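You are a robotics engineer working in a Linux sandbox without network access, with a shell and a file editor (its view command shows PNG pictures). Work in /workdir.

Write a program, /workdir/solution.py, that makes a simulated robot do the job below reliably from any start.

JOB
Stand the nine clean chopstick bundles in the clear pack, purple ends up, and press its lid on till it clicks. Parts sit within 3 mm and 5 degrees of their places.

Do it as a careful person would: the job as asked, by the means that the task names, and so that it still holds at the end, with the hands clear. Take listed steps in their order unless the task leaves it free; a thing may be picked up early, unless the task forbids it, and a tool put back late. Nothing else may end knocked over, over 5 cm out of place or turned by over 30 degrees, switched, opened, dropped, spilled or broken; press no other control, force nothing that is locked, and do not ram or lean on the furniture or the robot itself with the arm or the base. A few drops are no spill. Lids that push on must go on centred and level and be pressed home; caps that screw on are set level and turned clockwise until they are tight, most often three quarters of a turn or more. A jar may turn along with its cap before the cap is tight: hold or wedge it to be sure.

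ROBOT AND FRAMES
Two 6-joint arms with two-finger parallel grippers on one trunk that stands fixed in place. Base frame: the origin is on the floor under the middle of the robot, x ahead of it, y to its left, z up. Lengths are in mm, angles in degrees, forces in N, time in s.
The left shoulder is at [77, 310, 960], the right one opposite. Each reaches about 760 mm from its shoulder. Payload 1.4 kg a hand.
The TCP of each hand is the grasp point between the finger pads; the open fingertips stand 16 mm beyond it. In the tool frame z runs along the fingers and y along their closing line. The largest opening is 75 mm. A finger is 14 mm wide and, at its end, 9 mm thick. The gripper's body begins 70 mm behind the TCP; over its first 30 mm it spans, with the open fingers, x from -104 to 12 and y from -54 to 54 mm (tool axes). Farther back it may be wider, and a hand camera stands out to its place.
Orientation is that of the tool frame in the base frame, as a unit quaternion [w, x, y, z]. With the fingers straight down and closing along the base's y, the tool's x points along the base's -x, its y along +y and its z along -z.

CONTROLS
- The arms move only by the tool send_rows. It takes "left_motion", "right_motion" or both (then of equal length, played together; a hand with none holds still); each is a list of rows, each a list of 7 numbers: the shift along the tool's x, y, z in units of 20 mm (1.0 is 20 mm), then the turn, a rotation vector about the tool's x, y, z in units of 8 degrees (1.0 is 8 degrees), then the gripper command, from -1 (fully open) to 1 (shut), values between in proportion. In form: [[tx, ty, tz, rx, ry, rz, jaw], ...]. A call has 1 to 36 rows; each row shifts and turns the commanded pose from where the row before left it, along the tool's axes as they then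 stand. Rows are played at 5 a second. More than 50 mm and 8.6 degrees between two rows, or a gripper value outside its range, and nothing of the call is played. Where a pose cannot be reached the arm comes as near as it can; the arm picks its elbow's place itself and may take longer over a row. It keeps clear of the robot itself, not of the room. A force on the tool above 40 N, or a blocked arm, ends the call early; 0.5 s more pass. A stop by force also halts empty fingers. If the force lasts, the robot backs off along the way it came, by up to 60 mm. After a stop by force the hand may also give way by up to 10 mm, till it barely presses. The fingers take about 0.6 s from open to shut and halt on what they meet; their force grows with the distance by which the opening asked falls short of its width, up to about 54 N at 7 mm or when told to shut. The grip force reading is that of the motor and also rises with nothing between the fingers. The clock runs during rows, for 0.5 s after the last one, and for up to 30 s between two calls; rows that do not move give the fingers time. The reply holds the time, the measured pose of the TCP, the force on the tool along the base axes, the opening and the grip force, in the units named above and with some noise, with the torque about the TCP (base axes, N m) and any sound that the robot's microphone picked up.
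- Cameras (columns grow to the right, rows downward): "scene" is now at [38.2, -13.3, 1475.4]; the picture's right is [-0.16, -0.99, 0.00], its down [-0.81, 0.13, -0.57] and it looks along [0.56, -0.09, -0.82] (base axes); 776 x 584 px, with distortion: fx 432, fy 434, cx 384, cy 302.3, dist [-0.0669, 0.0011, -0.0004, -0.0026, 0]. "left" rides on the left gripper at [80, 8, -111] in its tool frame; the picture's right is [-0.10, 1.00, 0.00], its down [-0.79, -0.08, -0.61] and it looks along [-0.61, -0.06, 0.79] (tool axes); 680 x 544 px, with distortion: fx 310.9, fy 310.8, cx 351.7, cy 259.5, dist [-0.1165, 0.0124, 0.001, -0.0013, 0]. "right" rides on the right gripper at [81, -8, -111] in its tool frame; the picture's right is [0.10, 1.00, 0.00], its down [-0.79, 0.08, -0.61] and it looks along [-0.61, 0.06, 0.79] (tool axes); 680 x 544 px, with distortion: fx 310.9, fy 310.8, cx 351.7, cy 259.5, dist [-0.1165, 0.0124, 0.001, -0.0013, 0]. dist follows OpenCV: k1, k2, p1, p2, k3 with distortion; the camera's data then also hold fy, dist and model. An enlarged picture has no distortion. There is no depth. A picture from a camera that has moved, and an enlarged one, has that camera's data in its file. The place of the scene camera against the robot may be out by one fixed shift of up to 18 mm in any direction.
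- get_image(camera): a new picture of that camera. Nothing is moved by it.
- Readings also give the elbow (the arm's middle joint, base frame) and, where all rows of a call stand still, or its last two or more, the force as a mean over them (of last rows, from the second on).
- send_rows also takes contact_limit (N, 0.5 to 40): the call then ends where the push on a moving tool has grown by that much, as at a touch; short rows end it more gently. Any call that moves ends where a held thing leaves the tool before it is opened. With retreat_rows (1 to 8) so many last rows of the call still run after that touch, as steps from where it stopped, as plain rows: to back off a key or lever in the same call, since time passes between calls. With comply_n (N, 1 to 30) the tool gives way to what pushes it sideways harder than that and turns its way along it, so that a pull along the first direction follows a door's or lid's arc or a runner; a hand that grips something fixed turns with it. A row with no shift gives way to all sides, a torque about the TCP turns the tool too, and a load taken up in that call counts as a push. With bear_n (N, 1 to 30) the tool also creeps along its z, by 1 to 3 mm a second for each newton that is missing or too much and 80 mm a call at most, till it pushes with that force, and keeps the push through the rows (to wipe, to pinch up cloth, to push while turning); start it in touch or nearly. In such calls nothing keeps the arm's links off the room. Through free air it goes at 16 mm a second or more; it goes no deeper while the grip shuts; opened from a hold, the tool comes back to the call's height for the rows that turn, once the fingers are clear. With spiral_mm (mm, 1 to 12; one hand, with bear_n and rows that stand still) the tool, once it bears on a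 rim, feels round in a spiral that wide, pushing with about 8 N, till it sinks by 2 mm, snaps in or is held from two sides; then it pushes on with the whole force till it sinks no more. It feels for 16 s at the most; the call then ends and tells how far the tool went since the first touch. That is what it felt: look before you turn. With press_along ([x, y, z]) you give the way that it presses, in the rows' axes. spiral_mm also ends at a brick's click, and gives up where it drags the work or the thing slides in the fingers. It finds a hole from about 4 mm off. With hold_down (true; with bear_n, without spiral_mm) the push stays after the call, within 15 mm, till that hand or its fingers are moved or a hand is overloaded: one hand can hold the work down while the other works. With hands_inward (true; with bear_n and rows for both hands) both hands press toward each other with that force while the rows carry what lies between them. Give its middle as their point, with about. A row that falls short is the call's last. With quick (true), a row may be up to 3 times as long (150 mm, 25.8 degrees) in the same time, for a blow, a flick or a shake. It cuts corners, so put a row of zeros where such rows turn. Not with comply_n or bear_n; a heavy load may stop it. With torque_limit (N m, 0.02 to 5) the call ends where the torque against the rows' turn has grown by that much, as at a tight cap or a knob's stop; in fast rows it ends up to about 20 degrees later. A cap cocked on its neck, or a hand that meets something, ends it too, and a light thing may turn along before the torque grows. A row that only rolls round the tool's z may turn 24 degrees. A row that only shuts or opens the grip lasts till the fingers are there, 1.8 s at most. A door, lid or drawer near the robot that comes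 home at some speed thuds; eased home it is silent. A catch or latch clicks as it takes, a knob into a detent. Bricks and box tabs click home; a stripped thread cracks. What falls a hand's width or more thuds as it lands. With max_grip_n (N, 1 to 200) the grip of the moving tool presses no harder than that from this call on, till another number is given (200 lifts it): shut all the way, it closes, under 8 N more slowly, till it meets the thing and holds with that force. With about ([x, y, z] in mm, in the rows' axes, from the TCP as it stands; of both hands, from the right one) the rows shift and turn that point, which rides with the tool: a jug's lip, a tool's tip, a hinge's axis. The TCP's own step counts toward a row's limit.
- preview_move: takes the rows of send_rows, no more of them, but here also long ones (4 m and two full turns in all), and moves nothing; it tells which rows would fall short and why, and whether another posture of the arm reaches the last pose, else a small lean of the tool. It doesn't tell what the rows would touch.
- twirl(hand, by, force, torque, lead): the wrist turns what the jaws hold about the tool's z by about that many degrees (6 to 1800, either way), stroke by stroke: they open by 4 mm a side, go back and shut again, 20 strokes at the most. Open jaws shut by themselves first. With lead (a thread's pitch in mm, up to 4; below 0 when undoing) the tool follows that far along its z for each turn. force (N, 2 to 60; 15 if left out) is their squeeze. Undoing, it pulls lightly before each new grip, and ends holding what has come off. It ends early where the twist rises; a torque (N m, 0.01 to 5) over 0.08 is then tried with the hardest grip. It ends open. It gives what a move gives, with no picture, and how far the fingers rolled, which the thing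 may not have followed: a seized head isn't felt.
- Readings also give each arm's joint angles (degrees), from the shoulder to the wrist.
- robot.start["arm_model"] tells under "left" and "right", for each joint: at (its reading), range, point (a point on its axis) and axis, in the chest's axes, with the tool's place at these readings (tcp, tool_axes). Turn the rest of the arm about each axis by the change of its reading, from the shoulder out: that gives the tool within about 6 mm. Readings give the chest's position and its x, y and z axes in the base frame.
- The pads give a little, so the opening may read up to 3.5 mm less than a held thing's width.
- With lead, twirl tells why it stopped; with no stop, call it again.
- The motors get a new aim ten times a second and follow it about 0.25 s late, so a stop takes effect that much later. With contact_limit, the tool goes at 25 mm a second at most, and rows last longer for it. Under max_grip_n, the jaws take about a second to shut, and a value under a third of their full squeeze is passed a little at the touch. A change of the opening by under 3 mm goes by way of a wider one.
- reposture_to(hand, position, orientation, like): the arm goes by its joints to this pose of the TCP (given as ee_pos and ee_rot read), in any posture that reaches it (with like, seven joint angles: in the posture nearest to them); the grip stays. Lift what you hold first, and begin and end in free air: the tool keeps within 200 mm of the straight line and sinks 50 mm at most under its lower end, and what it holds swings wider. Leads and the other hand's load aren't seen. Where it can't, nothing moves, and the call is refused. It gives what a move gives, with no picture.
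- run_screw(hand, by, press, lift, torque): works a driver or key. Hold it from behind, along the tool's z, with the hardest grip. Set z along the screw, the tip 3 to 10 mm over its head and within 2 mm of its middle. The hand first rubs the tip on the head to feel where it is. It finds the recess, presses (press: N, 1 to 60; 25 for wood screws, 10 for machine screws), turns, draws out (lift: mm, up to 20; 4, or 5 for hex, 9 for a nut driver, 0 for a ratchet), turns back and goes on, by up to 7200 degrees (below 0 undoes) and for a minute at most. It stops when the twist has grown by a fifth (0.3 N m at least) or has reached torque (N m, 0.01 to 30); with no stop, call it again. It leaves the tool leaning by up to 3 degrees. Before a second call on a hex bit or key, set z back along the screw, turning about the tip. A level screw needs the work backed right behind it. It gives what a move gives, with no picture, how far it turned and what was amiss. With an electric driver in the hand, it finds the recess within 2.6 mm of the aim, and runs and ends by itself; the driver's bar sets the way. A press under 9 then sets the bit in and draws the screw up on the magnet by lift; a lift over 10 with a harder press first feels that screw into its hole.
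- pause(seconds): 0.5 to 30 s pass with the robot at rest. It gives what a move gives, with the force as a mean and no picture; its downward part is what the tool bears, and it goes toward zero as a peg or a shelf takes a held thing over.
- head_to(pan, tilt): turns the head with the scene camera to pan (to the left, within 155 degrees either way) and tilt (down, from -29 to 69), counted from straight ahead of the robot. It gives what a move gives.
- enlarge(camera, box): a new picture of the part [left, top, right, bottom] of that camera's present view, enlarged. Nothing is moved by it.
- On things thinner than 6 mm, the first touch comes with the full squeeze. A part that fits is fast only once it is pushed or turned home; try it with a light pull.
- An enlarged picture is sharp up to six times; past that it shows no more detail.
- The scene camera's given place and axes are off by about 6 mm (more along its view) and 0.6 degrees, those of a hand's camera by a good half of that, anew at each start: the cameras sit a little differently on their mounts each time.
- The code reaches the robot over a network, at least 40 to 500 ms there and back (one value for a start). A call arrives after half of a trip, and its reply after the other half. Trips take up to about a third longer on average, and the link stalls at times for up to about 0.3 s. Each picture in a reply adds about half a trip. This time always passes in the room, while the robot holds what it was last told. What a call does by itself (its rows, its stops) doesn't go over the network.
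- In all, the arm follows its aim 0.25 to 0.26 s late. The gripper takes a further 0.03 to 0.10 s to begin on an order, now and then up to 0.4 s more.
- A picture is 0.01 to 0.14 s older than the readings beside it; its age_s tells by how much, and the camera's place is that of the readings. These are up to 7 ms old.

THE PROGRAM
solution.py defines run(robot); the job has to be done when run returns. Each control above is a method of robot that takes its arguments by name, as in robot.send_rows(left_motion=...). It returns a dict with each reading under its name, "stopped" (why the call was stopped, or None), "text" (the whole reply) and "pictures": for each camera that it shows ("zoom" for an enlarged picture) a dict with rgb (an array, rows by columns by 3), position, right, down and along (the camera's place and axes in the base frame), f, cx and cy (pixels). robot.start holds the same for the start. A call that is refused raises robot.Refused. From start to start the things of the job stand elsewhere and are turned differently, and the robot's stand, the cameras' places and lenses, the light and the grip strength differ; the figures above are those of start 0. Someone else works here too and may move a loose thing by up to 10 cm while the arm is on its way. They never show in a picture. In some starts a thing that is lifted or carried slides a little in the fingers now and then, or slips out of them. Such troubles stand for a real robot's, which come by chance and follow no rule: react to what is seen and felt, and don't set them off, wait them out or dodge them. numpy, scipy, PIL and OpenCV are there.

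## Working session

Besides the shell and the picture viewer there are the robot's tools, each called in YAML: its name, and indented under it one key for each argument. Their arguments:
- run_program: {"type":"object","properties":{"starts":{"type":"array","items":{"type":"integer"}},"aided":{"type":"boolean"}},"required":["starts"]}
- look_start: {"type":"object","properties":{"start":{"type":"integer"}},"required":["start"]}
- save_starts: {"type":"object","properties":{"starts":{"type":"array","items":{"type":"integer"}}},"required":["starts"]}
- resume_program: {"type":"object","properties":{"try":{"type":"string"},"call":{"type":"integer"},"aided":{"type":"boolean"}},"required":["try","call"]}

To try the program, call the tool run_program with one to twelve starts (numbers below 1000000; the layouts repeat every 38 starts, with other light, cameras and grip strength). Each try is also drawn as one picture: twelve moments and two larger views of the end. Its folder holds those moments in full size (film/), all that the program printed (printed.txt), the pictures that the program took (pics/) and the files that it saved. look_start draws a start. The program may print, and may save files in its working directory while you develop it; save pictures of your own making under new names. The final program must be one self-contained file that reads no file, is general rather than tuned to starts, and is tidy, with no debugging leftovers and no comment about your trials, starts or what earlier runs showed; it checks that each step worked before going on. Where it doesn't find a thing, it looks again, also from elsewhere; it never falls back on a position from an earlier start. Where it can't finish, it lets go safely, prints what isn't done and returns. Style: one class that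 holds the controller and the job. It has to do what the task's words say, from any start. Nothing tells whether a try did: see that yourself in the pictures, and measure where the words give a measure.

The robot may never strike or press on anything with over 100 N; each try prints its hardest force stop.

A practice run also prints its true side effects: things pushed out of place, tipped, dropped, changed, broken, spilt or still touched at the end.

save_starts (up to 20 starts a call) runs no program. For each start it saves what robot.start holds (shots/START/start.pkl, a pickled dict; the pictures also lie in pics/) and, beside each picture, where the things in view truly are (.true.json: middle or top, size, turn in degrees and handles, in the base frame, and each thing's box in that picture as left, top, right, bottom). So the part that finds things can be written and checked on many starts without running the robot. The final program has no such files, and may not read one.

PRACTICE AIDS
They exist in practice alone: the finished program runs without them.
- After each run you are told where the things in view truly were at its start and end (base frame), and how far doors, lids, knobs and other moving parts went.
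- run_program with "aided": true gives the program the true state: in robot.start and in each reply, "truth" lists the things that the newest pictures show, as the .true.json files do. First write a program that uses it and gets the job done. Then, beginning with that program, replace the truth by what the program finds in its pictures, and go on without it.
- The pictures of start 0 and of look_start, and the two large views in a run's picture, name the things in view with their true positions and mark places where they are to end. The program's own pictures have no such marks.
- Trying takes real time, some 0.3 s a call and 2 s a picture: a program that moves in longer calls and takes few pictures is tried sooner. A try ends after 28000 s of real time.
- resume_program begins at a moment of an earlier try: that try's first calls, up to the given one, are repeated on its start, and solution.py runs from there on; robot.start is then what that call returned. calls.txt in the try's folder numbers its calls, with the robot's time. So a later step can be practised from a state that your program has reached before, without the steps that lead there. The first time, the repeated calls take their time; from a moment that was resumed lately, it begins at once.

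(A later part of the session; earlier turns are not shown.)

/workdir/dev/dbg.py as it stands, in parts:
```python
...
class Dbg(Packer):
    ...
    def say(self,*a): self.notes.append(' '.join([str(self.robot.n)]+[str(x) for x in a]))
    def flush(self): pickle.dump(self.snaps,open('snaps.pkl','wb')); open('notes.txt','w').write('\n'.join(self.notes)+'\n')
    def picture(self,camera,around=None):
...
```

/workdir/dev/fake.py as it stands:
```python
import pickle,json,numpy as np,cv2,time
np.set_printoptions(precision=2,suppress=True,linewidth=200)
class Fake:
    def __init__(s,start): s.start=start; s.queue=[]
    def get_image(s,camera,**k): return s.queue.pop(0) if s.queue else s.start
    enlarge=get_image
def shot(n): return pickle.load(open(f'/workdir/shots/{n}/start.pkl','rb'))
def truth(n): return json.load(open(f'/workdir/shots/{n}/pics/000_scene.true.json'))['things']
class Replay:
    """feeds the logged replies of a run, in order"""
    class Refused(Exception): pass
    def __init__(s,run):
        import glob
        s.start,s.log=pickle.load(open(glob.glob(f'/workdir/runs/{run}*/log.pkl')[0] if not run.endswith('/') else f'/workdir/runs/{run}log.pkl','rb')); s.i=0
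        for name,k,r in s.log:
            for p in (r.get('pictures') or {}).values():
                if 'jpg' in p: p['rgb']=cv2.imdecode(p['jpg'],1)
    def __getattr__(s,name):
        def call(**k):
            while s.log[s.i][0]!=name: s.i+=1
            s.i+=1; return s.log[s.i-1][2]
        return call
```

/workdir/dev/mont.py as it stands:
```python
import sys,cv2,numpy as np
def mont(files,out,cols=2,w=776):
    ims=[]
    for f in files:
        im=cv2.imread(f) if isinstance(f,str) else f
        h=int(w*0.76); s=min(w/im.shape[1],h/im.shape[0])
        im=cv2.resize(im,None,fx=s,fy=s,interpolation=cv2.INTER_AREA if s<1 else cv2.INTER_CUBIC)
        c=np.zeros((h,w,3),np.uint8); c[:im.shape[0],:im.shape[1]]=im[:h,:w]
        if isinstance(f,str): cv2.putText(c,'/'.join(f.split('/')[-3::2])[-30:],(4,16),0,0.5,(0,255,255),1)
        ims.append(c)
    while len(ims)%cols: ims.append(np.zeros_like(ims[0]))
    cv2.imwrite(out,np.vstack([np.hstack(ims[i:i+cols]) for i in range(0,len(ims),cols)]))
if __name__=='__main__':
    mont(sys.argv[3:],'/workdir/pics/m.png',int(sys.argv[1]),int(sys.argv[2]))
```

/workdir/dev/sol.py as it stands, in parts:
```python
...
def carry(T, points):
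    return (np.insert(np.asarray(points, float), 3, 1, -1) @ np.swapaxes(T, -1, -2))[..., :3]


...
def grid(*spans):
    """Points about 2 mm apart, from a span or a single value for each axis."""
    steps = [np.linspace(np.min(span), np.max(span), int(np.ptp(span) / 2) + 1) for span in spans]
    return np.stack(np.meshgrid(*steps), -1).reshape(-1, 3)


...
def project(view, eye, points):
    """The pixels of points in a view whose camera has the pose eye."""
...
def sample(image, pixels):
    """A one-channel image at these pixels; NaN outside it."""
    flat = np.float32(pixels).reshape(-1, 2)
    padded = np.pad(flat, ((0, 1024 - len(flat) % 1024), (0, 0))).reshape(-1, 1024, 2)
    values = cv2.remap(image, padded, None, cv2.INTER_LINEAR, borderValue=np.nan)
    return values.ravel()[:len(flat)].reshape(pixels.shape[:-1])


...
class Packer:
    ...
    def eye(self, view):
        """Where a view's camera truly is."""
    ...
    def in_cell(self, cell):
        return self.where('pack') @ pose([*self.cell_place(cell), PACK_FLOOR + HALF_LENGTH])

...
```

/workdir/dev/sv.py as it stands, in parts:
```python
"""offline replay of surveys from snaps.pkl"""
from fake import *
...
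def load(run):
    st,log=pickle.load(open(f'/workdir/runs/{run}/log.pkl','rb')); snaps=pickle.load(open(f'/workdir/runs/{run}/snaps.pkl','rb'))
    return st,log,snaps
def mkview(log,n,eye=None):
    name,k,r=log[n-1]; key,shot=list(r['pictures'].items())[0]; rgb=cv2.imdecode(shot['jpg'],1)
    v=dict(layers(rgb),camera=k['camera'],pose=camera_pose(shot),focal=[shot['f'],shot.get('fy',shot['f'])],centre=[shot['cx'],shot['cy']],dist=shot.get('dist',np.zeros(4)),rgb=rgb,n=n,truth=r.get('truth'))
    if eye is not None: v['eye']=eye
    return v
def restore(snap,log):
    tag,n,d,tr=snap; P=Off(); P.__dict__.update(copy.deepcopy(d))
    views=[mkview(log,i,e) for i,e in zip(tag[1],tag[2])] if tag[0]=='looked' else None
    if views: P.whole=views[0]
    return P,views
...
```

View /workdir/runs/041_start267/film.png

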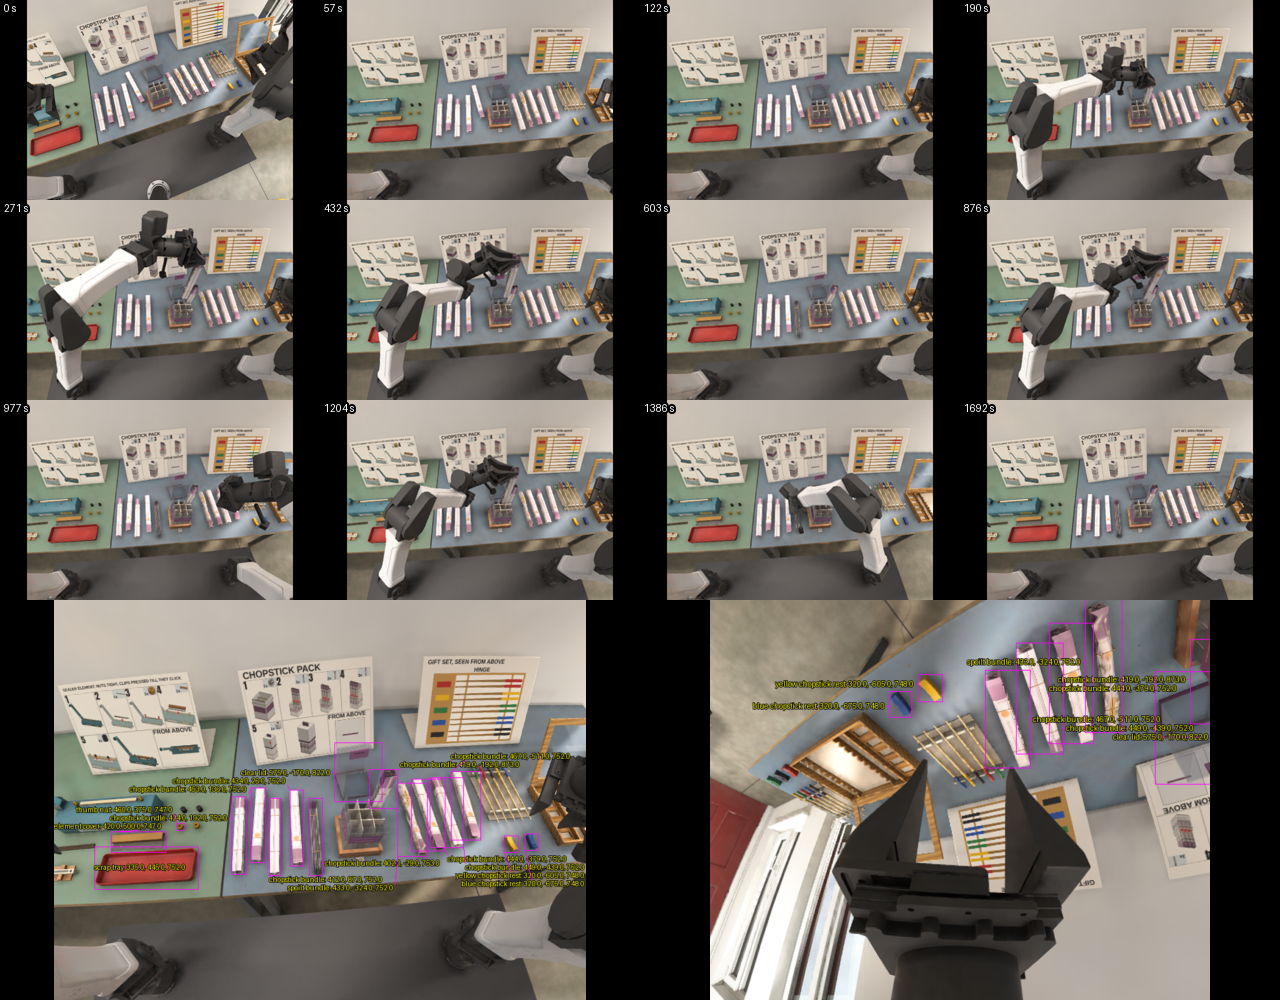

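```bash
cd /workdir/dev; export OMP_NUM_THREADS=1 OPENBLAS_NUM_THREADS=1; cat > cc5.py <<'E'
from sv import *
import warnings,glob,re; warnings.simplefilter('ignore')
from mont import mont
ims=[]
for d in sorted(glob.glob('/workdir/runs/041_*/snaps.pkl')):
    run=d.split('/')[-2]; st,log,snaps=load(run)
    for l in open(d.replace('snaps.pkl','notes.txt')):
        m=re.match(r'(\d+) count .* (True|False) (\[.*\])',l)
        if not m: continue
        n=int(m[1]); S=eval(m[3]); sn=[x for x in snaps if x[1]<=n][-1]; P,_=restore(sn,log)
        v=mkview(log,n); eye=P.eye(v); r=[]; im=v['rgb'][...,::-1].copy()
        for c in range(9):
            px=[project(v,eye,carry(P.in_cell(c),g)) for g in (grid(-12, (-7, 7), (85, 115)), grid(-12, (-7, 7), (56, 70)),grid((-8, 8), (-7, 7), 118))]
            b,w,t=(np.nanmedian(sample(v['purple'],p)) for p in px); r.append((b-max(w,0))*(t>0.15))
            cv2.polylines(im,[cv2.convexHull(np.int32(px[0]))],True,(0,255,0),1)
        f=max([r[c] for c in range(9) if c not in S],default=0)
        if f>0.2 or m[2]=='False': print(run,n,m[2],S,np.round(r,2))
        if f>0.2: ims.append(im)
mont(ims,'/workdir/pics/m.png',3,560)
E
python3 cc5.py
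```

```text
041_start262 241 False [0, 1, 2, 3] [-0.14  0.48  0.49  0.51  0.02 -0.02 -0.1   0.    0.  ]
041_start263 415 False [0, 1, 2, 3, 4, 5, 6] [-0.16 -0.05 -0.12 -0.17  0.56  0.51  0.55 -0.04 -0.02]
041_start263 445 False [0, 1, 2, 3, 4, 5, 6] [-0.16 -0.06 -0.13 -0.21  0.55  0.52  0.55 -0.03  0.01]
041_start263 478 False [0, 1, 2, 3, 4, 5, 6] [-0.14 -0.04 -0.14 -0.15  0.56  0.53  0.56 -0.05 -0.01]
041_start265 41 False [] [-0. -0. -0. -0. -0. -0. -0. -0. -0.]
041_start266 340 False [0, 1, 2, 3, 4, 7] [-0.18 -0.02  0.58  0.49 -0.11 -0.   -0.01  0.57  0.  ]
041_start267 72 True [3] [ 0.53 -0.   -0.    0.54  0.   -0.    0.    0.    0.  ]
041_start270 140 False [0, 2] [ 0.53 -0.    0.52 -0.    0.    0.02  0.    0.    0.  ]
041_start271 89 False [0] [ 0.58 -0.   -0.   -0.07 -0.   -0.   -0.    0.   -0.  ]
```

View /workdir/pics/m.png

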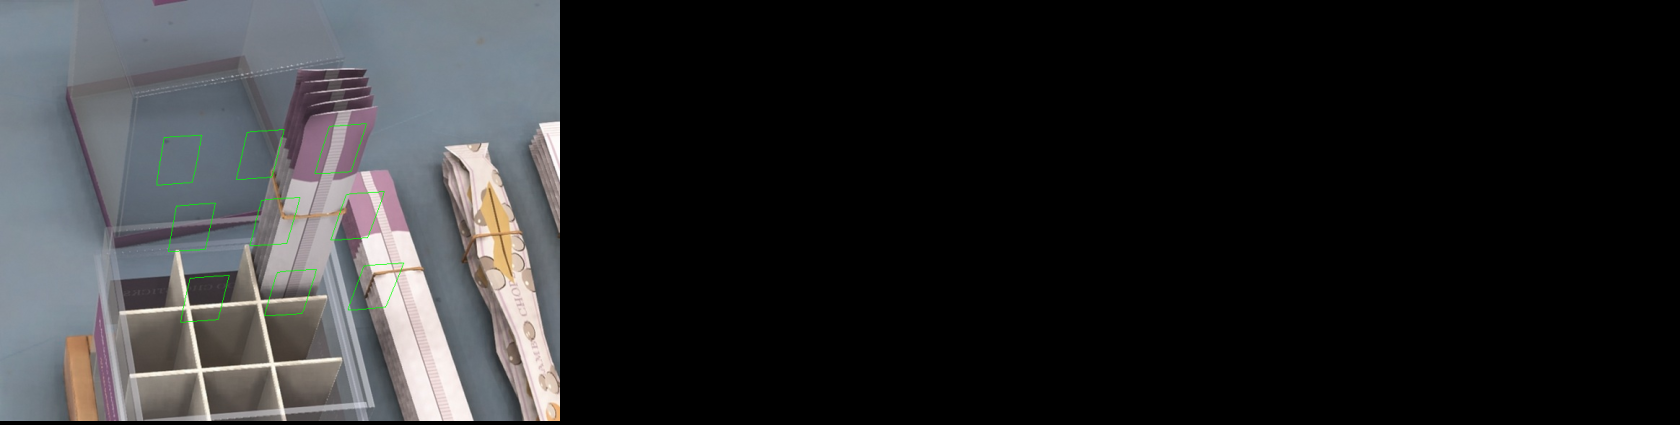

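```bash
cd /workdir; wc -l src/*; cat src/g_fill.py
```

```text
  285 src/a_head.py
  164 src/b_edges.py
  238 src/c_core.py
  135 src/d_move.py
  209 src/e_survey.py
  238 src/f_pick.py
  110 src/g_fill.py
  208 src/h_lid.py
   66 src/i_work.py
 1653 total
    # ------------------------------------------------------------------ filling the pack

    def choose_filler(self):
        """Chooses the hand that best reaches over the pack from its side, and how far its fingers dip."""
        def margin(choice):
            side, tilt = choice
            places = itertools.product((-PITCH, PITCH), (-PITCH * SIGN[side], 95 * SIGN[side]), (265, 390))
            return min(joints(side, self.where('pack') @ pose(place, pointing(-90 * SIGN[side], tilt)))[1]
                       for place in places) + tilt

        self.filler, self.tilt = max(itertools.product(SIGN, (2, 5, 8)), key=margin)

    def upright(self, name, place, swing=0):
        """The tool's pose when its bundle stands with its foot at a place in the pack's frame."""
        side = SIGN[self.filler]
        facing = turn(Z * (180 * (self.held(name)[2, 1] * side > 0) + swing * side))
        return self.where('pack') @ pose(place + Z * HALF_LENGTH, facing) @ inv(self.held(name))

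    def foot(self, name):
        """Where a bundle's white end is, in the pack's frame."""
        return carry(inv(self.where('pack')) @ self.where(name), Z * -HALF_LENGTH)

    def steer(self, name, place, sink):
        """Moves a held bundle's foot toward a place over the pack, and down."""
        self.shift(self.filler, self.where('pack')[:3, :3] @ [*0.8 * (place - self.foot(name)[:2]), -sink], 3)

    def cell_place(self, cell):
        """The cells are numbered row by row from the back, each row from the side away from the filling hand."""
        return PITCH * np.array([1 - cell // 3, (cell % 3 - 1) * SIGN[self.filler]])

    def in_cell(self, cell):
        return self.where('pack') @ pose([*self.cell_place(cell), PACK_FLOOR + HALF_LENGTH])

    def free_cells(self):
        return [cell for cell in range(9) if cell not in self.things]

    def count_cell(self, hidden_cell=None):
        """Counts a free cell as filled: one that others hide, or the one that shows a standing bundle's purple end."""
        def score(cell):
            band, body, top = (np.nanmedian(sample(view['purple'], project(view, eye, carry(self.in_cell(cell), part))))
                               for part in (grid(-12, (-7, 7), (85, 115)), grid(-12, (-7, 7), (56, 70)),
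                                            grid((-8, 8), (-7, 7), 118)))
            return 1 if cell == hidden_cell else (band - max(body, 0)) * (top > 0.15)

        self.things.pop('expected', None)
        view = self.picture('scene', carry(self.where('pack'), rings(65, 175, 265)))
        eye = self.eye(view)
        cell = max(self.free_cells(), key=score)
        if score(cell) > 0.33:
            self.note(cell, 'standing', self.in_cell(cell))
        return cell in self.things

    def way_in(self, cell):
        """The places by which a foot comes to a cell past the standing bundles, and the sides on which it has room."""
        side, (x, y) = SIGN[self.filler], self.cell_place(cell)
        rows = [other // 3 - cell // 3 for other in self.named('standing') if other > cell]
        free = np.array([-(1 not in rows), side * (0 not in rows)])
        way = [(-92, 92 * side), (-92, y)] if 0 in rows else [(x + 6 * free[0], 92 * side)]
        return [[*place, PACK_RIM + 26] for place in way], free

    def sink_foot(self, name, middle, offset):
        """Lowers a held bundle's foot past the rim and the dividers. Tells whether it went into the cell."""
        for _ in range(12):
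            height = self.foot(name)[2]
            if height < DIVIDER_TOP + 8:
                break
            self.steer(name, middle + offset - 2.5 * np.sign(middle) * (height > PACK_RIM - 2), 5)
        self.steer(name, middle + offset, 26)
        if self.foot(name)[2] < DIVIDER_TOP - 7:
            self.straight(self.filler, self.upright(name, [*middle, 62]), 8)
        return self.foot(name)[2] < 85

    def stand(self, name):
        """Stands the bundle that the filling hand holds in the first free cell."""
        side, cell = self.filler, self.free_cells()[0]
        middle, (way, free) = self.cell_place(cell), self.way_in(cell)
        self.travel(side, self.upright(name, [PITCH - 6, *way[0][1:]], 8))
        for offset in [(0, 0), (0, 0), (0, 3), (3, 0), (0, -3), (-3, 0), (3, 4), (-3, -4), (-3, 4), (3, -4)]:
            zoom = self.picture('scene', carry(self.where(name), [Z * -180, Z * 140]))
            shares = self.find_in_hand(name, [self.picture(side), zoom])
            self.check_grip(name, max(shares.get('body', 0), shares.get('cuff', 0)))
            for place in way[int(self.foot(name)[0] < way[0][0] + 20):]:
                self.straight(side, self.upright(name, place, 8), 15)
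            self.straight(side, self.upright(name, [*middle + 5 * free, PACK_RIM + 26]), 12)
            if self.sink_foot(name, middle, np.multiply(offset, [-1, SIGN[side]])):
                break
            self.shift(side, Z * (PACK_RIM + 55 - self.foot(name)[2]))
            for place in reversed(way):
                self.straight(side, self.upright(name, place, 8), 12)
        else:
            raise RuntimeError('the bundle does not go into its cell')
        self.steer(name, middle, self.foot(name)[2] - 46)
        self.grip(side, 45)
        del self.things[name]
        self.straight(side, pose(Z * 40) @ self.hand(side) @ pose(Z * -30))
        self.note('expected', 'expected', self.in_cell(cell))
        self.park(side)
        if not self.count_cell(cell if {cell + 3, cell + 6} & set(self.things) else None):
            raise RuntimeError('the bundle does not stand in a cell')
        self.setbacks = 0

    def fill(self):
        """Takes the next step with the next bundle."""
        held = self.held_by(*SIGN)
        if not held:
            self.pick()
        elif self.held_by(self.filler) and self.things[held[0]]['ready']:
            self.stand(held[0])
        else:
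            self.hand_over(held[0])
```

```bash
cd /workdir; cat src/i_work.py; cat dev/cc5.py; cat dev/t1.py; cat dev/mk.sh
```

```text
    # ------------------------------------------------------------------ the whole job

    def prepare(self):
        """Clears the scene camera's view, finds the things and learns how far off the arms read."""
        for side in SIGN:
            self.play(side, sweep(side, [joints(side, T)[0] for T in (self.command[side], self.parking(side))]))
        self.find_pack()
        self.find_bundles()
        self.choose_filler()
        self.survey()

    def clear_hands(self, keep_load):
        """Takes the hands away from what they were at, and puts down what they hold unless they are to keep it."""
        self.searching = False
        for side in sorted(SIGN, key=lambda side: len(self.held_by(side))):
            self.relax(side)
            for name in self.held_by(side):
                if self.room(side)(self.hand(side)) < 15:
                    self.shift(side, Z * self.rise(name), may_stop=True)
                if not keep_load or self.things[name]['askew']:
                    self.set_down(name)
            if not self.held_by(side):
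                self.grip(side, max(self.opening[side], 38))
                if self.room(side)(self.hand(side)) < 25:
                    self.straight(side, pose(Z * 30) @ self.hand(side) @ pose(Z * -35), 15, may_stop=True)
                self.park(side)

    def recover(self):
        """After a setback: clears the hands and, if they are empty, looks afresh."""
        self.clear_hands(keep_load=self.setbacks % 3)
        if not self.held_by(*SIGN):
            if len(self.named('bundle', 'standing')) < 9:
                self.count_cell()
            self.survey()

    def attempt(self, step):
        """Takes a step, and tells whether it went without a setback."""
        try:
            step()
        except (RuntimeError, ValueError, LookupError, self.robot.Refused) as trouble:
            print('Setback: %s.' % trouble)
            self.setbacks += 1
            return False
        return True

    def work(self):
        """Does the job step by step, and recovers from setbacks as long as it makes headway."""
        smooth = True
        while not self.closed and self.setbacks < PATIENCE:
            if 'pack' not in self.things:
                smooth = self.attempt(self.prepare)
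            elif not smooth:
                smooth = self.attempt(self.recover)
            else:
                smooth = self.attempt(self.fill if self.free_cells() else self.close)
        if self.closed:
            print('Done: nine bundles stand in the pack and the lid has clicked home.')
        else:
            any(self.attempt(partial(self.clear_hands, keep_load=False)) for _ in range(3))
            print('Not done: %d of nine bundles stand in the pack, and the lid is not home.'
                  % len(self.named('standing')))


def run(robot):
    Packer(robot).work()
from sv import *
import warnings,glob,re; warnings.simplefilter('ignore')
from mont import mont
ims=[]
for d in sorted(glob.glob('/workdir/runs/041_*/snaps.pkl')):
    run=d.split('/')[-2]; st,log,snaps=load(run)
    for l in open(d.replace('snaps.pkl','notes.txt')):
        m=re.match(r'(\d+) count .* (True|False) (\[.*\])',l)
        if not m: continue
        n=int(m[1]); S=eval(m[3]); sn=[x for x in snaps if x[1]<=n][-1]; P,_=restore(sn,log)
        v=mkview(log,n); eye=P.eye(v); r=[]; im=v['rgb'][...,::-1].copy()
        for c in range(9):
            px=[project(v,eye,carry(P.in_cell(c),g)) for g in (grid(-12, (-7, 7), (85, 115)), grid(-12, (-7, 7), (56, 70)),grid((-8, 8), (-7, 7), 118))]
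            b,w,t=(np.nanmedian(sample(v['purple'],p)) for p in px); r.append((b-max(w,0))*(t>0.15))
            cv2.polylines(im,[cv2.convexHull(np.int32(px[0]))],True,(0,255,0),1)
        f=max([r[c] for c in range(9) if c not in S],default=0)
        if f>0.2 or m[2]=='False': print(run,n,m[2],S,np.round(r,2))
        if f>0.2: ims.append(im)
mont(ims,'/workdir/pics/m.png',3,560)
from sv import *
class R:
    def __init__(s,log,n): s.log,s.n=log,n
for s,n in ((251,245),(252,263),(254,271),(255,222),(257,473),(258,110),(259,345),(261,79)):
    st,log,snaps=load('039_start%d'%s); sn=[x for x in snaps if x[1]<=n][-1]; P,_=restore(sn,log)
    for k in P.named('standing'):
        del P.things[k]; c=int(k.split()[1]); P.note(c,'standing',P.in_cell(c))
    P.picture=lambda *a: mkview(log,n)
    r=P.count_cell(); c=P.free_cells()[0]; print(s,r,sorted(P.named('standing')),c,P.way_in(c), [ (k,P.way_in(k)) for k in P.free_cells()[1:2]])
    nm=P.named('bundle')[0]
    for k in P.free_cells():
        way,free=P.way_in(k)
        print('  %d'%k,[int(joints(P.filler,P.where('pack')@pose(np.add(p,[0,0,224]),pointing((-90+8)*SIGN[P.filler],P.tilt)))[1]) for p in way],end='')
    print()
#!/bin/bash
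# usage: mk.sh [exp]  -> builds dev/sol.py and solution.py
cd /workdir; cat src/[a-z]_*.py > dev/sol.py
if [ -n "$1" ]; then cat dev/sol.py dev/dbg.py dev/$1.py > solution.py; else cp dev/sol.py solution.py; fi
python3 -m py_compile solution.py
```

```bash
cd /workdir; cat src/a_head.py src/b_edges.py
```

```text
"""Stands nine chopstick bundles in their pack, purple ends up, and presses the lid on.

Lengths are in mm and angles in degrees. A pose is a 4 x 4 matrix in the base frame.
A bundle's z points to its purple end and its x runs across the flat sleeves.
The pack and the lid have their origin on the table, z up, and the lid's x along its tab.
"""
import itertools
from contextlib import suppress
from functools import lru_cache, partial

import cv2
import numpy as np
from scipy import ndimage
from scipy.interpolate import BPoly
from scipy.spatial.transform import Rotation

SIGN = {'left': 1.0, 'right': -1.0}
OTHER = {'left': 'right', 'right': 'left'}
TABLE = 740.0
PITCH = 31.0            # from cell to cell
DIVIDER_TOP = 129.0     # heights above the table
PACK_RIM = 148.0
PACK_FLOOR = 12.0
LID_SEAT = 126.0
LID_HEIGHT = 132.5      # without its tab
TAB = np.array([28.0, 2.0, 16.2])       # half sizes
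CARDS = 320.0           # how far behind the pack the instruction cards stand
FRONT = 135.0           # how far before it the table ends
HALF_LENGTH = 120.0     # of a bundle
EMPTY = 1.3             # shut fingers that read less than this hold nothing
PATIENCE = 12           # setbacks in a row before the job is given up
SAG = np.array([0.05, 0.08, 0.23, 0.85])        # how far the joints yield unread, for each N m
YIELD = np.array([0.72] * 3 + [5.7] * 3)        # how far they fall behind their command, for each N m
DROOP = np.array([0, 0, -2, 0, -1, 0])          # of an arm as a whole, against its readings
LEVERS = np.array([[4, 0, -0.75, 0, 0, 0], [0, -1.5, 0, 0, 0, 0], [0, -0.5, 0, 0, 0, 0]])
PLAY = [0.4] * 3 + [0.1] * 3                    # what no model of the arm foretells
JOINT_RANGE = [-95, -80, 38, -82, -82, -112], [95, 110, 168, 82, 82, 112]
FINGERTIP = np.array([7, 0, 16])                # its lower edge, in the tool's frame
LOOKOUTS = [((30, 150, 30), (-15, -30), (65, 55, 45)),      # targets by the pack, with headings and dips
            ((20, 290, 10), (0, 15, -15), (70, 60, 50)),
            ((30, 120, 60), (-70, -55), (50, 40)),
            ((130, 0, 110), (-40, -30, -50), (45, 35, 55))]
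# Ever lower demands on a pick: the hand's room, the gap to other bundles, the opening, whether it may twist the bundle.
PICKING = [(14, 3, 37.5, False), (7, 2, 37.5, False), (6, 0, 34, False), (7, 2, 37.5, True),
           (2, -3, 34, False), (2, -4, 35, True)]
X, Y, Z = np.eye(3)
inv = np.linalg.inv
norm = np.linalg.norm


def turn(vector):
    """The matrix of a rotation vector, or of each of many."""
    if np.ndim(vector) == 1:
        return cv2.Rodrigues(np.radians(np.asarray(vector, float)))[0]
    return Rotation.from_rotvec(vector, degrees=True).as_matrix()


def pose(place=(0, 0, 0), axes=np.eye(3)):
    T = np.zeros(max(np.shape(place)[:-1], np.shape(axes)[:-2]) + (4, 4))
    T[..., :3, :3], T[..., :3, 3], T[..., 3, 3] = axes, place, 1
    return T


def nudge(step):
    """The pose for three shifts and a rotation vector."""
    step = np.asarray(step)
    return pose(step[..., :3], turn(step[..., 3:]))


def gap(A, B):
    """The step that leads from pose A to pose B, along A's axes."""
    D = inv(A) @ B
    return np.concatenate([D[..., :3, 3], Rotation.from_matrix(D[..., :3, :3]).as_rotvec(degrees=True)], -1)


def carry(T, points):
    return (np.insert(np.asarray(points, float), 3, 1, -1) @ np.swapaxes(T, -1, -2))[..., :3]


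def unit(vectors):
    return vectors / (norm(vectors, axis=-1, keepdims=True) + 1e-12)


def pointing(heading, dip, roll=0):
    """Tool axes for fingers that point along a heading and dip below the level."""
    return turn(Z * heading) @ turn(Y * (90 + dip)) @ turn(Z * roll)


def box(T, x, y, z):
    """A solid, as its middle's pose and its half sizes, from three spans along T's axes."""
    spans = np.array([x, y, z], float)
    return T @ pose(spans.mean(1)), np.abs(np.diff(spans)[:, 0]) / 2


def grid(*spans):
    """Points about 2 mm apart, from a span or a single value for each axis."""
    steps = [np.linspace(np.min(span), np.max(span), int(np.ptp(span) / 2) + 1) for span in spans]
    return np.stack(np.meshgrid(*steps), -1).reshape(-1, 3)


def links(side, q):
    """The tool's pose, and the four points from shoulder to wrist, at these joint angles."""
    swing, shoulder, elbow, pitch, yaw, roll = np.transpose(q)[..., None]
    axes, place, points = turn(Z * swing), np.array([60, 300 * SIGN[side], 960]), []
    for bend, link in zip((0, shoulder, elbow - 90, pitch), ([20, 0, 0], [0, 0, 264], [245, 0, 60], [74, 0, 0])):
        axes = axes @ turn(Y * bend)
        place = place + axes @ link
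        points.append(place)
    axes = axes @ turn(Z * yaw) @ turn(Y * 90) @ turn(Z * roll)
    return pose(place + axes @ [44, 0, 166.3], axes), np.stack(points, -2)


def joints(side, T):
    """The joint angles for a tool pose, and how far they keep from their limits."""
    upper, fore = 264, np.hypot(245, 60)
    x, y, z = (carry(T, [-44, 0, -166.3]) - [60, 300 * SIGN[side], 960]).T
    swing = np.degrees(np.arctan2(y, x))
    ahead, aside, above = np.moveaxis(turn(Z * -swing[..., None]) @ T[..., :3, :3], (-2, -1), (0, 1))
    dip = np.arctan2(-above[2], ahead[2])
    out, up = np.hypot(x, y) - 20 - 74 * np.cos(dip), z + 74 * np.sin(dip)
    span = np.hypot(out, up)
    bend = np.arccos(np.clip((span ** 2 - upper ** 2 - fore ** 2) / (2 * upper * fore), -1, 1))
    shoulder = np.degrees(np.arctan2(out, up) - np.arctan2(fore * np.sin(bend), upper + fore * np.cos(bend)))
    elbow = np.degrees(bend + np.arctan2(60, 245))
    pitch = np.degrees(dip) + 90 - shoulder - elbow
    yaw = np.degrees(np.arcsin(np.clip(aside[2], -1, 1)))
    below = -ahead * np.sin(dip) - above * np.cos(dip)
    roll = np.degrees(np.arctan2(-below[1], below[0]))
    margin = np.min([118 - shoulder, shoulder + 88, 175 - elbow, upper + fore - span - 4,
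                     88 - abs(pitch), 88 - abs(yaw), 118 - abs(roll), 100 - abs(swing)], 0)
    return np.transpose([swing, shoulder, elbow, pitch, yaw, roll]), margin


def curve(stations, shares):
    """Points of a smooth curve from the first station to the last, bent toward those between."""
    return BPoly(np.array(stations)[:, None], [0, 1])(shares)


def sweep(side, stations):
    """Tool poses, one row apart, while the joints ease along a curve of angles."""
    shares = np.linspace(0, 1, 25)
    angles = curve(stations, shares)
    poses = links(side, angles)[0]
    steps = gap(poses[:-1], poses[1:])
    paces = [norm(steps[:, :3], axis=1) / 40, norm(steps[:, 3:], axis=1) / 7, np.abs(np.diff(angles.T)).max(0) / 6]
    rows = np.cumsum([0, *np.max(paces, 0) + 1e-6])
    marks = np.cumsum(np.convolve(np.ones(int(rows[-1]) + 1), np.ones(4)))
    return list(links(side, curve(stations, np.interp(marks / marks[-1] * rows[-1], rows, shares)))[0])


def weight_torques(side, q):
    """Roughly what the arm's weight asks of its second to fifth joint, in N m."""
    T, P = links(side, q)
    across = turn(Z * q[0]) @ Y
    axes = [across, across, across, np.cross(unit(P[3] - P[2]), across)]
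    places = np.array([(P[0] + P[1]) / 2, (P[1] + P[2]) / 2, P[3], P[3] + T[:3, :3] @ [6, 0, 58]])
    weights = np.array([1.2, 1.0, 0.4, 0.95])[:, None] * -9.8e-3 * Z
    return np.array([np.cross(places[j:] - P[j], weights[j:]).sum(0) @ axes[j] for j in range(4)])


def pressing(side, T, force):
    """The command with which the soft joints, while the tool keeps its pose, press the fingertips straight down."""
    q = joints(side, T)[0]
    heights = carry(links(side, q + np.eye(7, 6) / 10)[0], FINGERTIP)[:, 2]
    return links(side, q - YIELD * force * (heights[:6] - heights[6]) / np.radians(100))[0]


def hand_solids(T, opening):
    half = opening / 2
    solids = [box(T, (-104, 12), (-max(half + 17, 44), max(half + 17, 44)), (-100, -70)),
              box(T, (-82, -6), (-38, 38), (-200, -100)), box(T, (10, 96), (-22, 22), (-135, -97))]
    for way in (1, -1):
        for back, thick, span in ((10, 10, (-4, 16)), (38, 13, (-38, -4)), (70, 24, (-72, -38))):
            solids.append(box(T, (-back, 7), (way * half, way * (half + thick)), span))
    return solids


def bones(side, T):
    """Points down the middle of an arm from its elbow to its fingers, which keep within 50 mm of them."""
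    points = links(side, joints(side, T)[0])[1]
    forearm = np.moveaxis(np.linspace(points[..., 1, :], points[..., 2, :], 7), 0, -2)
    hand = [[-44, 0, -166], [-75, 0, -90], [-15, 0, -90], [65, 0, -111], [-15, 0, -25]]
    return np.concatenate([forearm, points[..., 2:, :].mean(-2, keepdims=True), carry(T, hand)], -2)


def arm_solids(side, T):
    q = joints(side, T)[0]
    P, across, solids = links(side, q)[1], turn(Z * q[0]) @ Y, []
    for a, b, r in zip(P, P[1:], (45, 42, 34)):
        along = unit(b - a)
        solids.append(box(pose(a, np.c_[along, across, np.cross(along, across)]),
                          (-r, norm(b - a) + r), (-r, r), (-r, r)))
    return solids


def thing_solids(kind, T):
    if kind == 'pack':
        return [box(T, (-52, 52), (-52, 52), (0, PACK_RIM)), box(T, (-63, 63), (-63, 63), (0, 42))]
    if kind == 'lid':
        return [box(T, (-52, 52), (-52, 52), (0, LID_HEIGHT)), box(T, (-28, 28), (-2, 2), (LID_HEIGHT, 165))]
    return [box(T, (-12, 12), (-13, 13), (-HALF_LENGTH, HALF_LENGTH))]


def cloud(solids):
    """Points that fill the solids."""
    points = []
    for T, half in solids:
        steps = [np.linspace(-h, h, 2 + int(h / 14)) for h in half]
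        points.append(carry(T, np.stack(np.meshgrid(*steps), -1).reshape(-1, 3)))
    return np.vstack(points)


def clearance(points, solids):
    """How far each point is from the nearest solid; below zero inside one."""
    frames, halves = (np.array(part, np.float32) for part in zip(*solids))
    local = inv(frames)[:, :3] @ np.float32(np.insert(np.reshape(points, (-1, 3)), 3, 1, 1).T)
    beyond = np.abs(local) - halves[..., None]
    distances = np.sqrt(np.square(np.maximum(beyond, 0)).sum(1)) + np.minimum(beyond.max(1), 0)
    return distances.min(0).reshape(np.shape(points)[:-1])


def hidden(points, eye, solids):
    """Which points lie behind a solid, as seen from the eye."""
    frames, halves = map(np.array, zip(*solids))
    start = (eye - frames[:, None, :3, 3]) @ frames[:, :3, :3]
    ray = (points - eye) @ frames[:, :3, :3] + 1e-9
    a, b = (-halves[:, None] - start) / ray, (halves[:, None] - start) / ray
    enter, leave = np.minimum(a, b).max(2), np.maximum(a, b).min(2)
    return ((enter < leave) & (enter > 0) & (enter < 0.985)).any(0)


def camera_pose(shot):
    u, _, v = np.linalg.svd(np.c_[shot['right'], shot['down'], shot['along']])
    return pose(shot['position'], u @ v)


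def project(view, eye, points):
    """The pixels of points in a view whose camera has the pose eye."""
    x, y, z = np.moveaxis((points - eye[:3, 3]) @ eye[:3, :3], -1, 0)
    x, y = x / np.maximum(z, 1), y / np.maximum(z, 1)
    k1, k2, p1, p2 = view['dist'][:4]
    r = np.minimum(x * x + y * y, 4)
    gain = 1 + k1 * r + k2 * r * r
    bent = [x * gain + 2 * p1 * x * y + p2 * (r + 2 * x * x), y * gain + p1 * (r + 2 * y * y) + 2 * p2 * x * y]
    return np.stack(bent, -1) * view['focal'] + view['centre']


def sample(image, pixels):
    """A one-channel image at these pixels; NaN outside it."""
    flat = np.float32(pixels).reshape(-1, 2)
    padded = np.pad(flat, ((0, 1024 - len(flat) % 1024), (0, 0))).reshape(-1, 1024, 2)
    values = cv2.remap(image, padded, None, cv2.INTER_LINEAR, borderValue=np.nan)
    return values.ravel()[:len(flat)].reshape(pixels.shape[:-1])


def layers(rgb):
    """How bright, dark, purple, red, yellow and warm each pixel is."""
    red, green, blue = np.moveaxis(np.log(cv2.GaussianBlur(np.float32(rgb), (0, 0), 0.7) + 12), 2, 0)
    purple = np.minimum((red + blue) / 2 - green, 2 * (blue - green) + 0.15)
    return {'bright': np.float32(rgb[..., 0]) / max(np.percentile(rgb[..., 0], 99), 100).astype(np.float32),
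            'dark': np.float32(np.median(green) - green),
            'purple': np.clip(np.minimum(purple, 2 * (red - green) + 0.1) * 3, -0.1, 1),
            'red': red - green,
            'yellow': green - blue,
            'warm': np.clip((red - blue) * 2.5, -0.6, 0.5)}


def strokes(start, end, outward, count):
    """Points along a straight edge, each followed by the edge's direction and its outward normal."""
    points = np.linspace(start, end, count)
    return np.c_[points, np.tile(np.r_[unit(np.subtract(end, start)), outward], (count, 1))]


def find_edges(profiles, offsets, pixel, is_line):
    """Where each profile falls from bright to dark, or has a thin line, and whether it clearly does."""
    step = offsets[1] - offsets[0]
    blur = max(0.8, 0.8 * pixel / step)
    strength = -2.5 * blur ** (1 + is_line) * ndimage.gaussian_filter1d(
        profiles, blur, axis=1, order=1 + is_line, mode='nearest')
    best = np.clip((strength * np.exp(-0.4 * (offsets / offsets[-1]) ** 2)).argmax(1), 1, len(offsets) - 2)
    before, peak, after = (strength[np.arange(len(best)), best + i] for i in (-1, 0, 1))
    shift = np.clip(0.5 * (before - after) / np.minimum(before - 2 * peak + after, -1e-9), -1, 1)
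    return offsets[best] + shift * step, (peak > 0.04) & (best > 1) & (best < len(offsets) - 2)


def pack_outlines(eye, thing):
    """Like the other outlines: for each part, the layer in which its edges show from this eye, and these edges."""
    lines = [strokes(a * 44 + b * offset + Z * DIVIDER_TOP, -a * 44 + b * offset + Z * DIVIDER_TOP, b, 18)
             for a, b in ((X, Y), (Y, X)) for offset in (-PITCH / 2, PITCH / 2)]
    return {'grid': ('bright', lines)}


def lid_outlines(eye, thing):
    middle, tab, near, far, corners = Z * (LID_HEIGHT + TAB[2]), [], [], [], []
    for a, b in itertools.combinations([X, -X, Y, -Y, Z, -Z], 2):
        if a @ b == 0 and (a @ (eye - middle - a * TAB) > 0) != (b @ (eye - middle - b * TAB) > 0):
            edge, along = middle + (a + b) * TAB, np.cross(a, b) * (TAB - 1.5)
            tab.append(strokes(edge - along, edge + along, a + b, int(norm(along) / 2.5) + 1))
    for out, along in ((X, Y), (-X, Y), (Y, X), (-Y, X)):
        facing = out @ eye > 52
        for height, way in ((0.3, -1), (11.5, 1)):
            if abs(out @ unit(eye - out * 52)) > 0.25:
                (near if facing else far).append(
                    strokes(out * 52 + along * 46 + Z * height, out * 52 - along * 46 + Z * height, Z * way, 12))
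        if facing and abs(along @ eye) < out @ eye:
            corners += [strokes(out * 52 + way * 52 + Z * 2, out * 52 + way * 52 + Z * 10, way, 5)
                        for way in (along, -along) if way @ eye < 52]
    return {'tab': ('purple', tab), 'corners': ('dark', corners), 'near rim': ('dark', near),
            'far rim': ('warm', [] if thing['hand'] else far)}


def bundle_outlines(eye, thing):
    corners = np.array([[x, y, 0] for x, y in itertools.product((-1, 1), (-1, 1))])
    corners = np.vstack([corners * [10, 13.1, 0], corners * [12.3, 8, 0]])
    bearing = np.cross(unit(corners - eye * [1, 1, 0]), unit(-eye * [1, 1, 0]))[:, 2]
    rims = corners[[bearing.argmin(), bearing.argmax()]]
    face, facing = 10 * np.sign(eye[0]), abs(eye[0]) > 0.8 * abs(eye[1])

    def silhouette(first, last, count):
        return [strokes(rim + Z * first, rim + Z * last, unit(rim - rims.mean(0)), count) for rim in rims]

    def end(way, face):
        return [strokes([face, -9, 120.3 * way], [face, 9, 120.3 * way], Z * way, 8)] * int(facing)

    flank = 12.5 * np.sign(eye[1])
    cuff = [strokes([12.3 * np.sign(eye[0]), -9, 80], [12.3 * np.sign(eye[0]), 9, 80], -Z, 8) if facing
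            else strokes([-10, flank, 80], [10, flank, 80], -Z, 8)]
    if thing['hand']:
        return {'band': ('purple', silhouette(84, 112, 10)), 'cuff': ('purple', cuff),
                'top': ('purple', end(1, face if eye[2] < HALF_LENGTH else -face)),
                'body': ('warm', silhouette(-112, -10, 24) * int(eye[2] > 300)),
                'foot': ('warm', end(-1, face) * int(eye[2] > 300))}
    if thing.get('stray'):
        return {'band': ('purple', silhouette(86, 114, 5)), 'cuff': ('purple', cuff),
                'sides': ('warm', silhouette(-114, 72, 28))}
    sides = [strokes([face, 13.1 * way, -114], [face, 13.1 * way, 72], Y * way, 28) for way in (1, -1)
             if facing and eye[1] * way - 13 < 0.03 * abs(eye[0])]
    return {'band': ('purple', silhouette(86, 114, 5)), 'sides': ('bright', sides),
            'ends': ('bright', end(1, face) + end(-1, face))}


OUTLINES = {'pack': pack_outlines, 'lid': lid_outlines, 'bundle': bundle_outlines}


def bundle_pattern(strip):
    """A bright bar with dark flanks and ends."""
    body = [strip('bright', 22, (a, 0), (a + 100, 0), 18) for a in (-110, 10)]
    flanks = [strip('bright', 22, (-105, 19 * s), (105, 19 * s), 6) for s in (1, -1)]
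    ends = [strip('bright', 22, (126 * s, 0), (134 * s, 0), 12) for s in (1, -1)]
    return np.mean(body, 0) - 0.7 * np.max(flanks, 0) - 0.3 * np.mean(ends, 0)


def pack_pattern(strip):
    """Four thin bright dividers, crossed, behind a wooden bar."""
    lines = []
    for a, b in (np.eye(2), np.eye(2)[::-1]):
        for offset in (-PITCH / 2, PITCH / 2):
            on, *beside = (strip('bright', DIVIDER_TOP, a * 42 + b * (offset + d), -a * 42 + b * (offset + d), 2)
                           for d in (0, -5, 5))
            lines.append(on - np.max(beside, 0))
    return np.min(lines, 0) + np.mean(lines, 0) + 0.2 * strip('wood', 30, (-58, -55), (-58, 55), 10)


def rings(radius, *heights):
    return np.array([turn(Z * angle) @ [radius, 0, height] for height in heights for angle in range(0, 360, 60)])


def square(height):
    return np.array([turn(Z * angle) @ [52, y, height] for angle in range(0, 360, 90) for y in range(-45, 46, 15)])


def plate(xs, heights):
    return np.array([[x, 0, LID_HEIGHT + height] for x in xs for height in heights])


# Points of a thing, with how much it speaks for the thing if they look purple or show the bare table.
MARKS = {'bundle': [('purple', 1, rings(9, 85, 100, 115)), ('purple', -0.5, rings(7, 55, 72)),
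                    ('purple', -0.25, rings(7, 132)), ('table', -2, rings(9, *range(-115, 116, 23))),
                    ('table', 0.7, rings(21, *range(-100, 101, 40))), ('table', 0.2, rings(6, -134, 134))],
         'lid': [('purple', 0.35, plate((-24, -16, 16, 24), (3, 11, 20, 29))),
                 ('table', -0.35, plate((-24, -16, 16, 24), (3, 11, 20, 29))),
                 ('purple', -0.35, np.vstack([plate((-38, 38), (4, 16, 28)), plate((-20, 0, 20), (-11, 43))])),
                 ('purple', 1, square(6)), ('purple', -0.5, square(22)), ('purple', -0.5, square(-10)),
                 ('table', -0.3, square(6)), ('table', 0.15, square(22)), ('table', 0.15, square(-10))]}


def purple_part(kind, T):
    """The solid that holds a thing's purple label, tab or end."""
    if kind == 'pack':
        return box(T, (-54, 54), (-54, 54), (40, 120))
    if kind == 'lid':
        return box(T, (-30, 30), (-5, 5), (129, 168))
    return box(T, (-15, 15), (-15, 15), (76, 124))


def attitudes(kind):
    """The ways in which a thing may have come to rest."""
    dips, step, rolls = (range(-90, 61, 6), 6, [0]) if kind == 'bundle' else (
        (-90, -78, -66, -15, 0, 15), 10, range(0, 180, 10))
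    return [pointing(heading, dip, roll) for dip in dips for roll in rolls
            for heading in np.arange(0, 360, step / max(np.cos(np.radians(dip)), 0.01))]


def piecewise(function, items, size):
    """A function's values for many items, worked out for so many at a time to spare memory."""
    return np.concatenate([function(items[first:first + size]) for first in range(0, len(items), size)])


def evidence(views, layer, points):
    """A layer's mean over the views in which the points show; less if these are few."""
    values = np.array([sample(view[layer], project(view, view['eye'], points)) for view in views])
    return np.nansum(values, 0) / (1 + np.isfinite(values).sum(0, dtype=np.float32))


def streaks(image):
    """The direction of the lines at each pixel, as the cosine and sine of its double; less where they are faint."""
    down, across = np.gradient(image)
    cosine, sine, strength = (cv2.GaussianBlur(product, (0, 0), 1.5) for product in (
        down ** 2 - across ** 2, -2 * down * across, down ** 2 + across ** 2))
    return {'cosine': cosine / (strength + 3e-4), 'sine': sine / (strength + 3e-4)}


def grain(views, poses):
    """How well the lines in the views run along bundles at these poses."""
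    points, values = carry(poses, rings(11, *range(-110, 111, 20))), []
    for view in views:
        pixels = project(view, view['eye'], points)
        x, y = np.moveaxis(unit(project(view, view['eye'], points + poses[:, None, :3, 2]) - pixels), -1, 0)
        values.append(sample(view['cosine'], pixels) * (x * x - y * y) + sample(view['sine'], pixels) * 2 * x * y)
    return np.mean(np.nansum(values, 0) / (1 + np.isfinite(values).sum(0)), 1)


def blank(views, solid, **values):
    """Paints over what a known solid accounts for in these layers."""
    for view, layer in itertools.product(views, values):
        outline = cv2.convexHull(np.int32(project(view, view['eye'], cloud([solid]))))
        cv2.fillConvexPoly(view[layer], outline, values[layer])


def tab_grip(heading, dip):
    """The pose, in the lid's frame, of a tool that holds the tab."""
    return pose(Z * (LID_HEIGHT + 18.5), pointing(heading, dip))


def lying(place, heading):
    """The pose of a bundle that lies flat on the table, its purple end along the heading."""
    return pose([*place[:2], TABLE + 12.5], turn(Z * heading) @ np.c_[Z, -Y, X])
```

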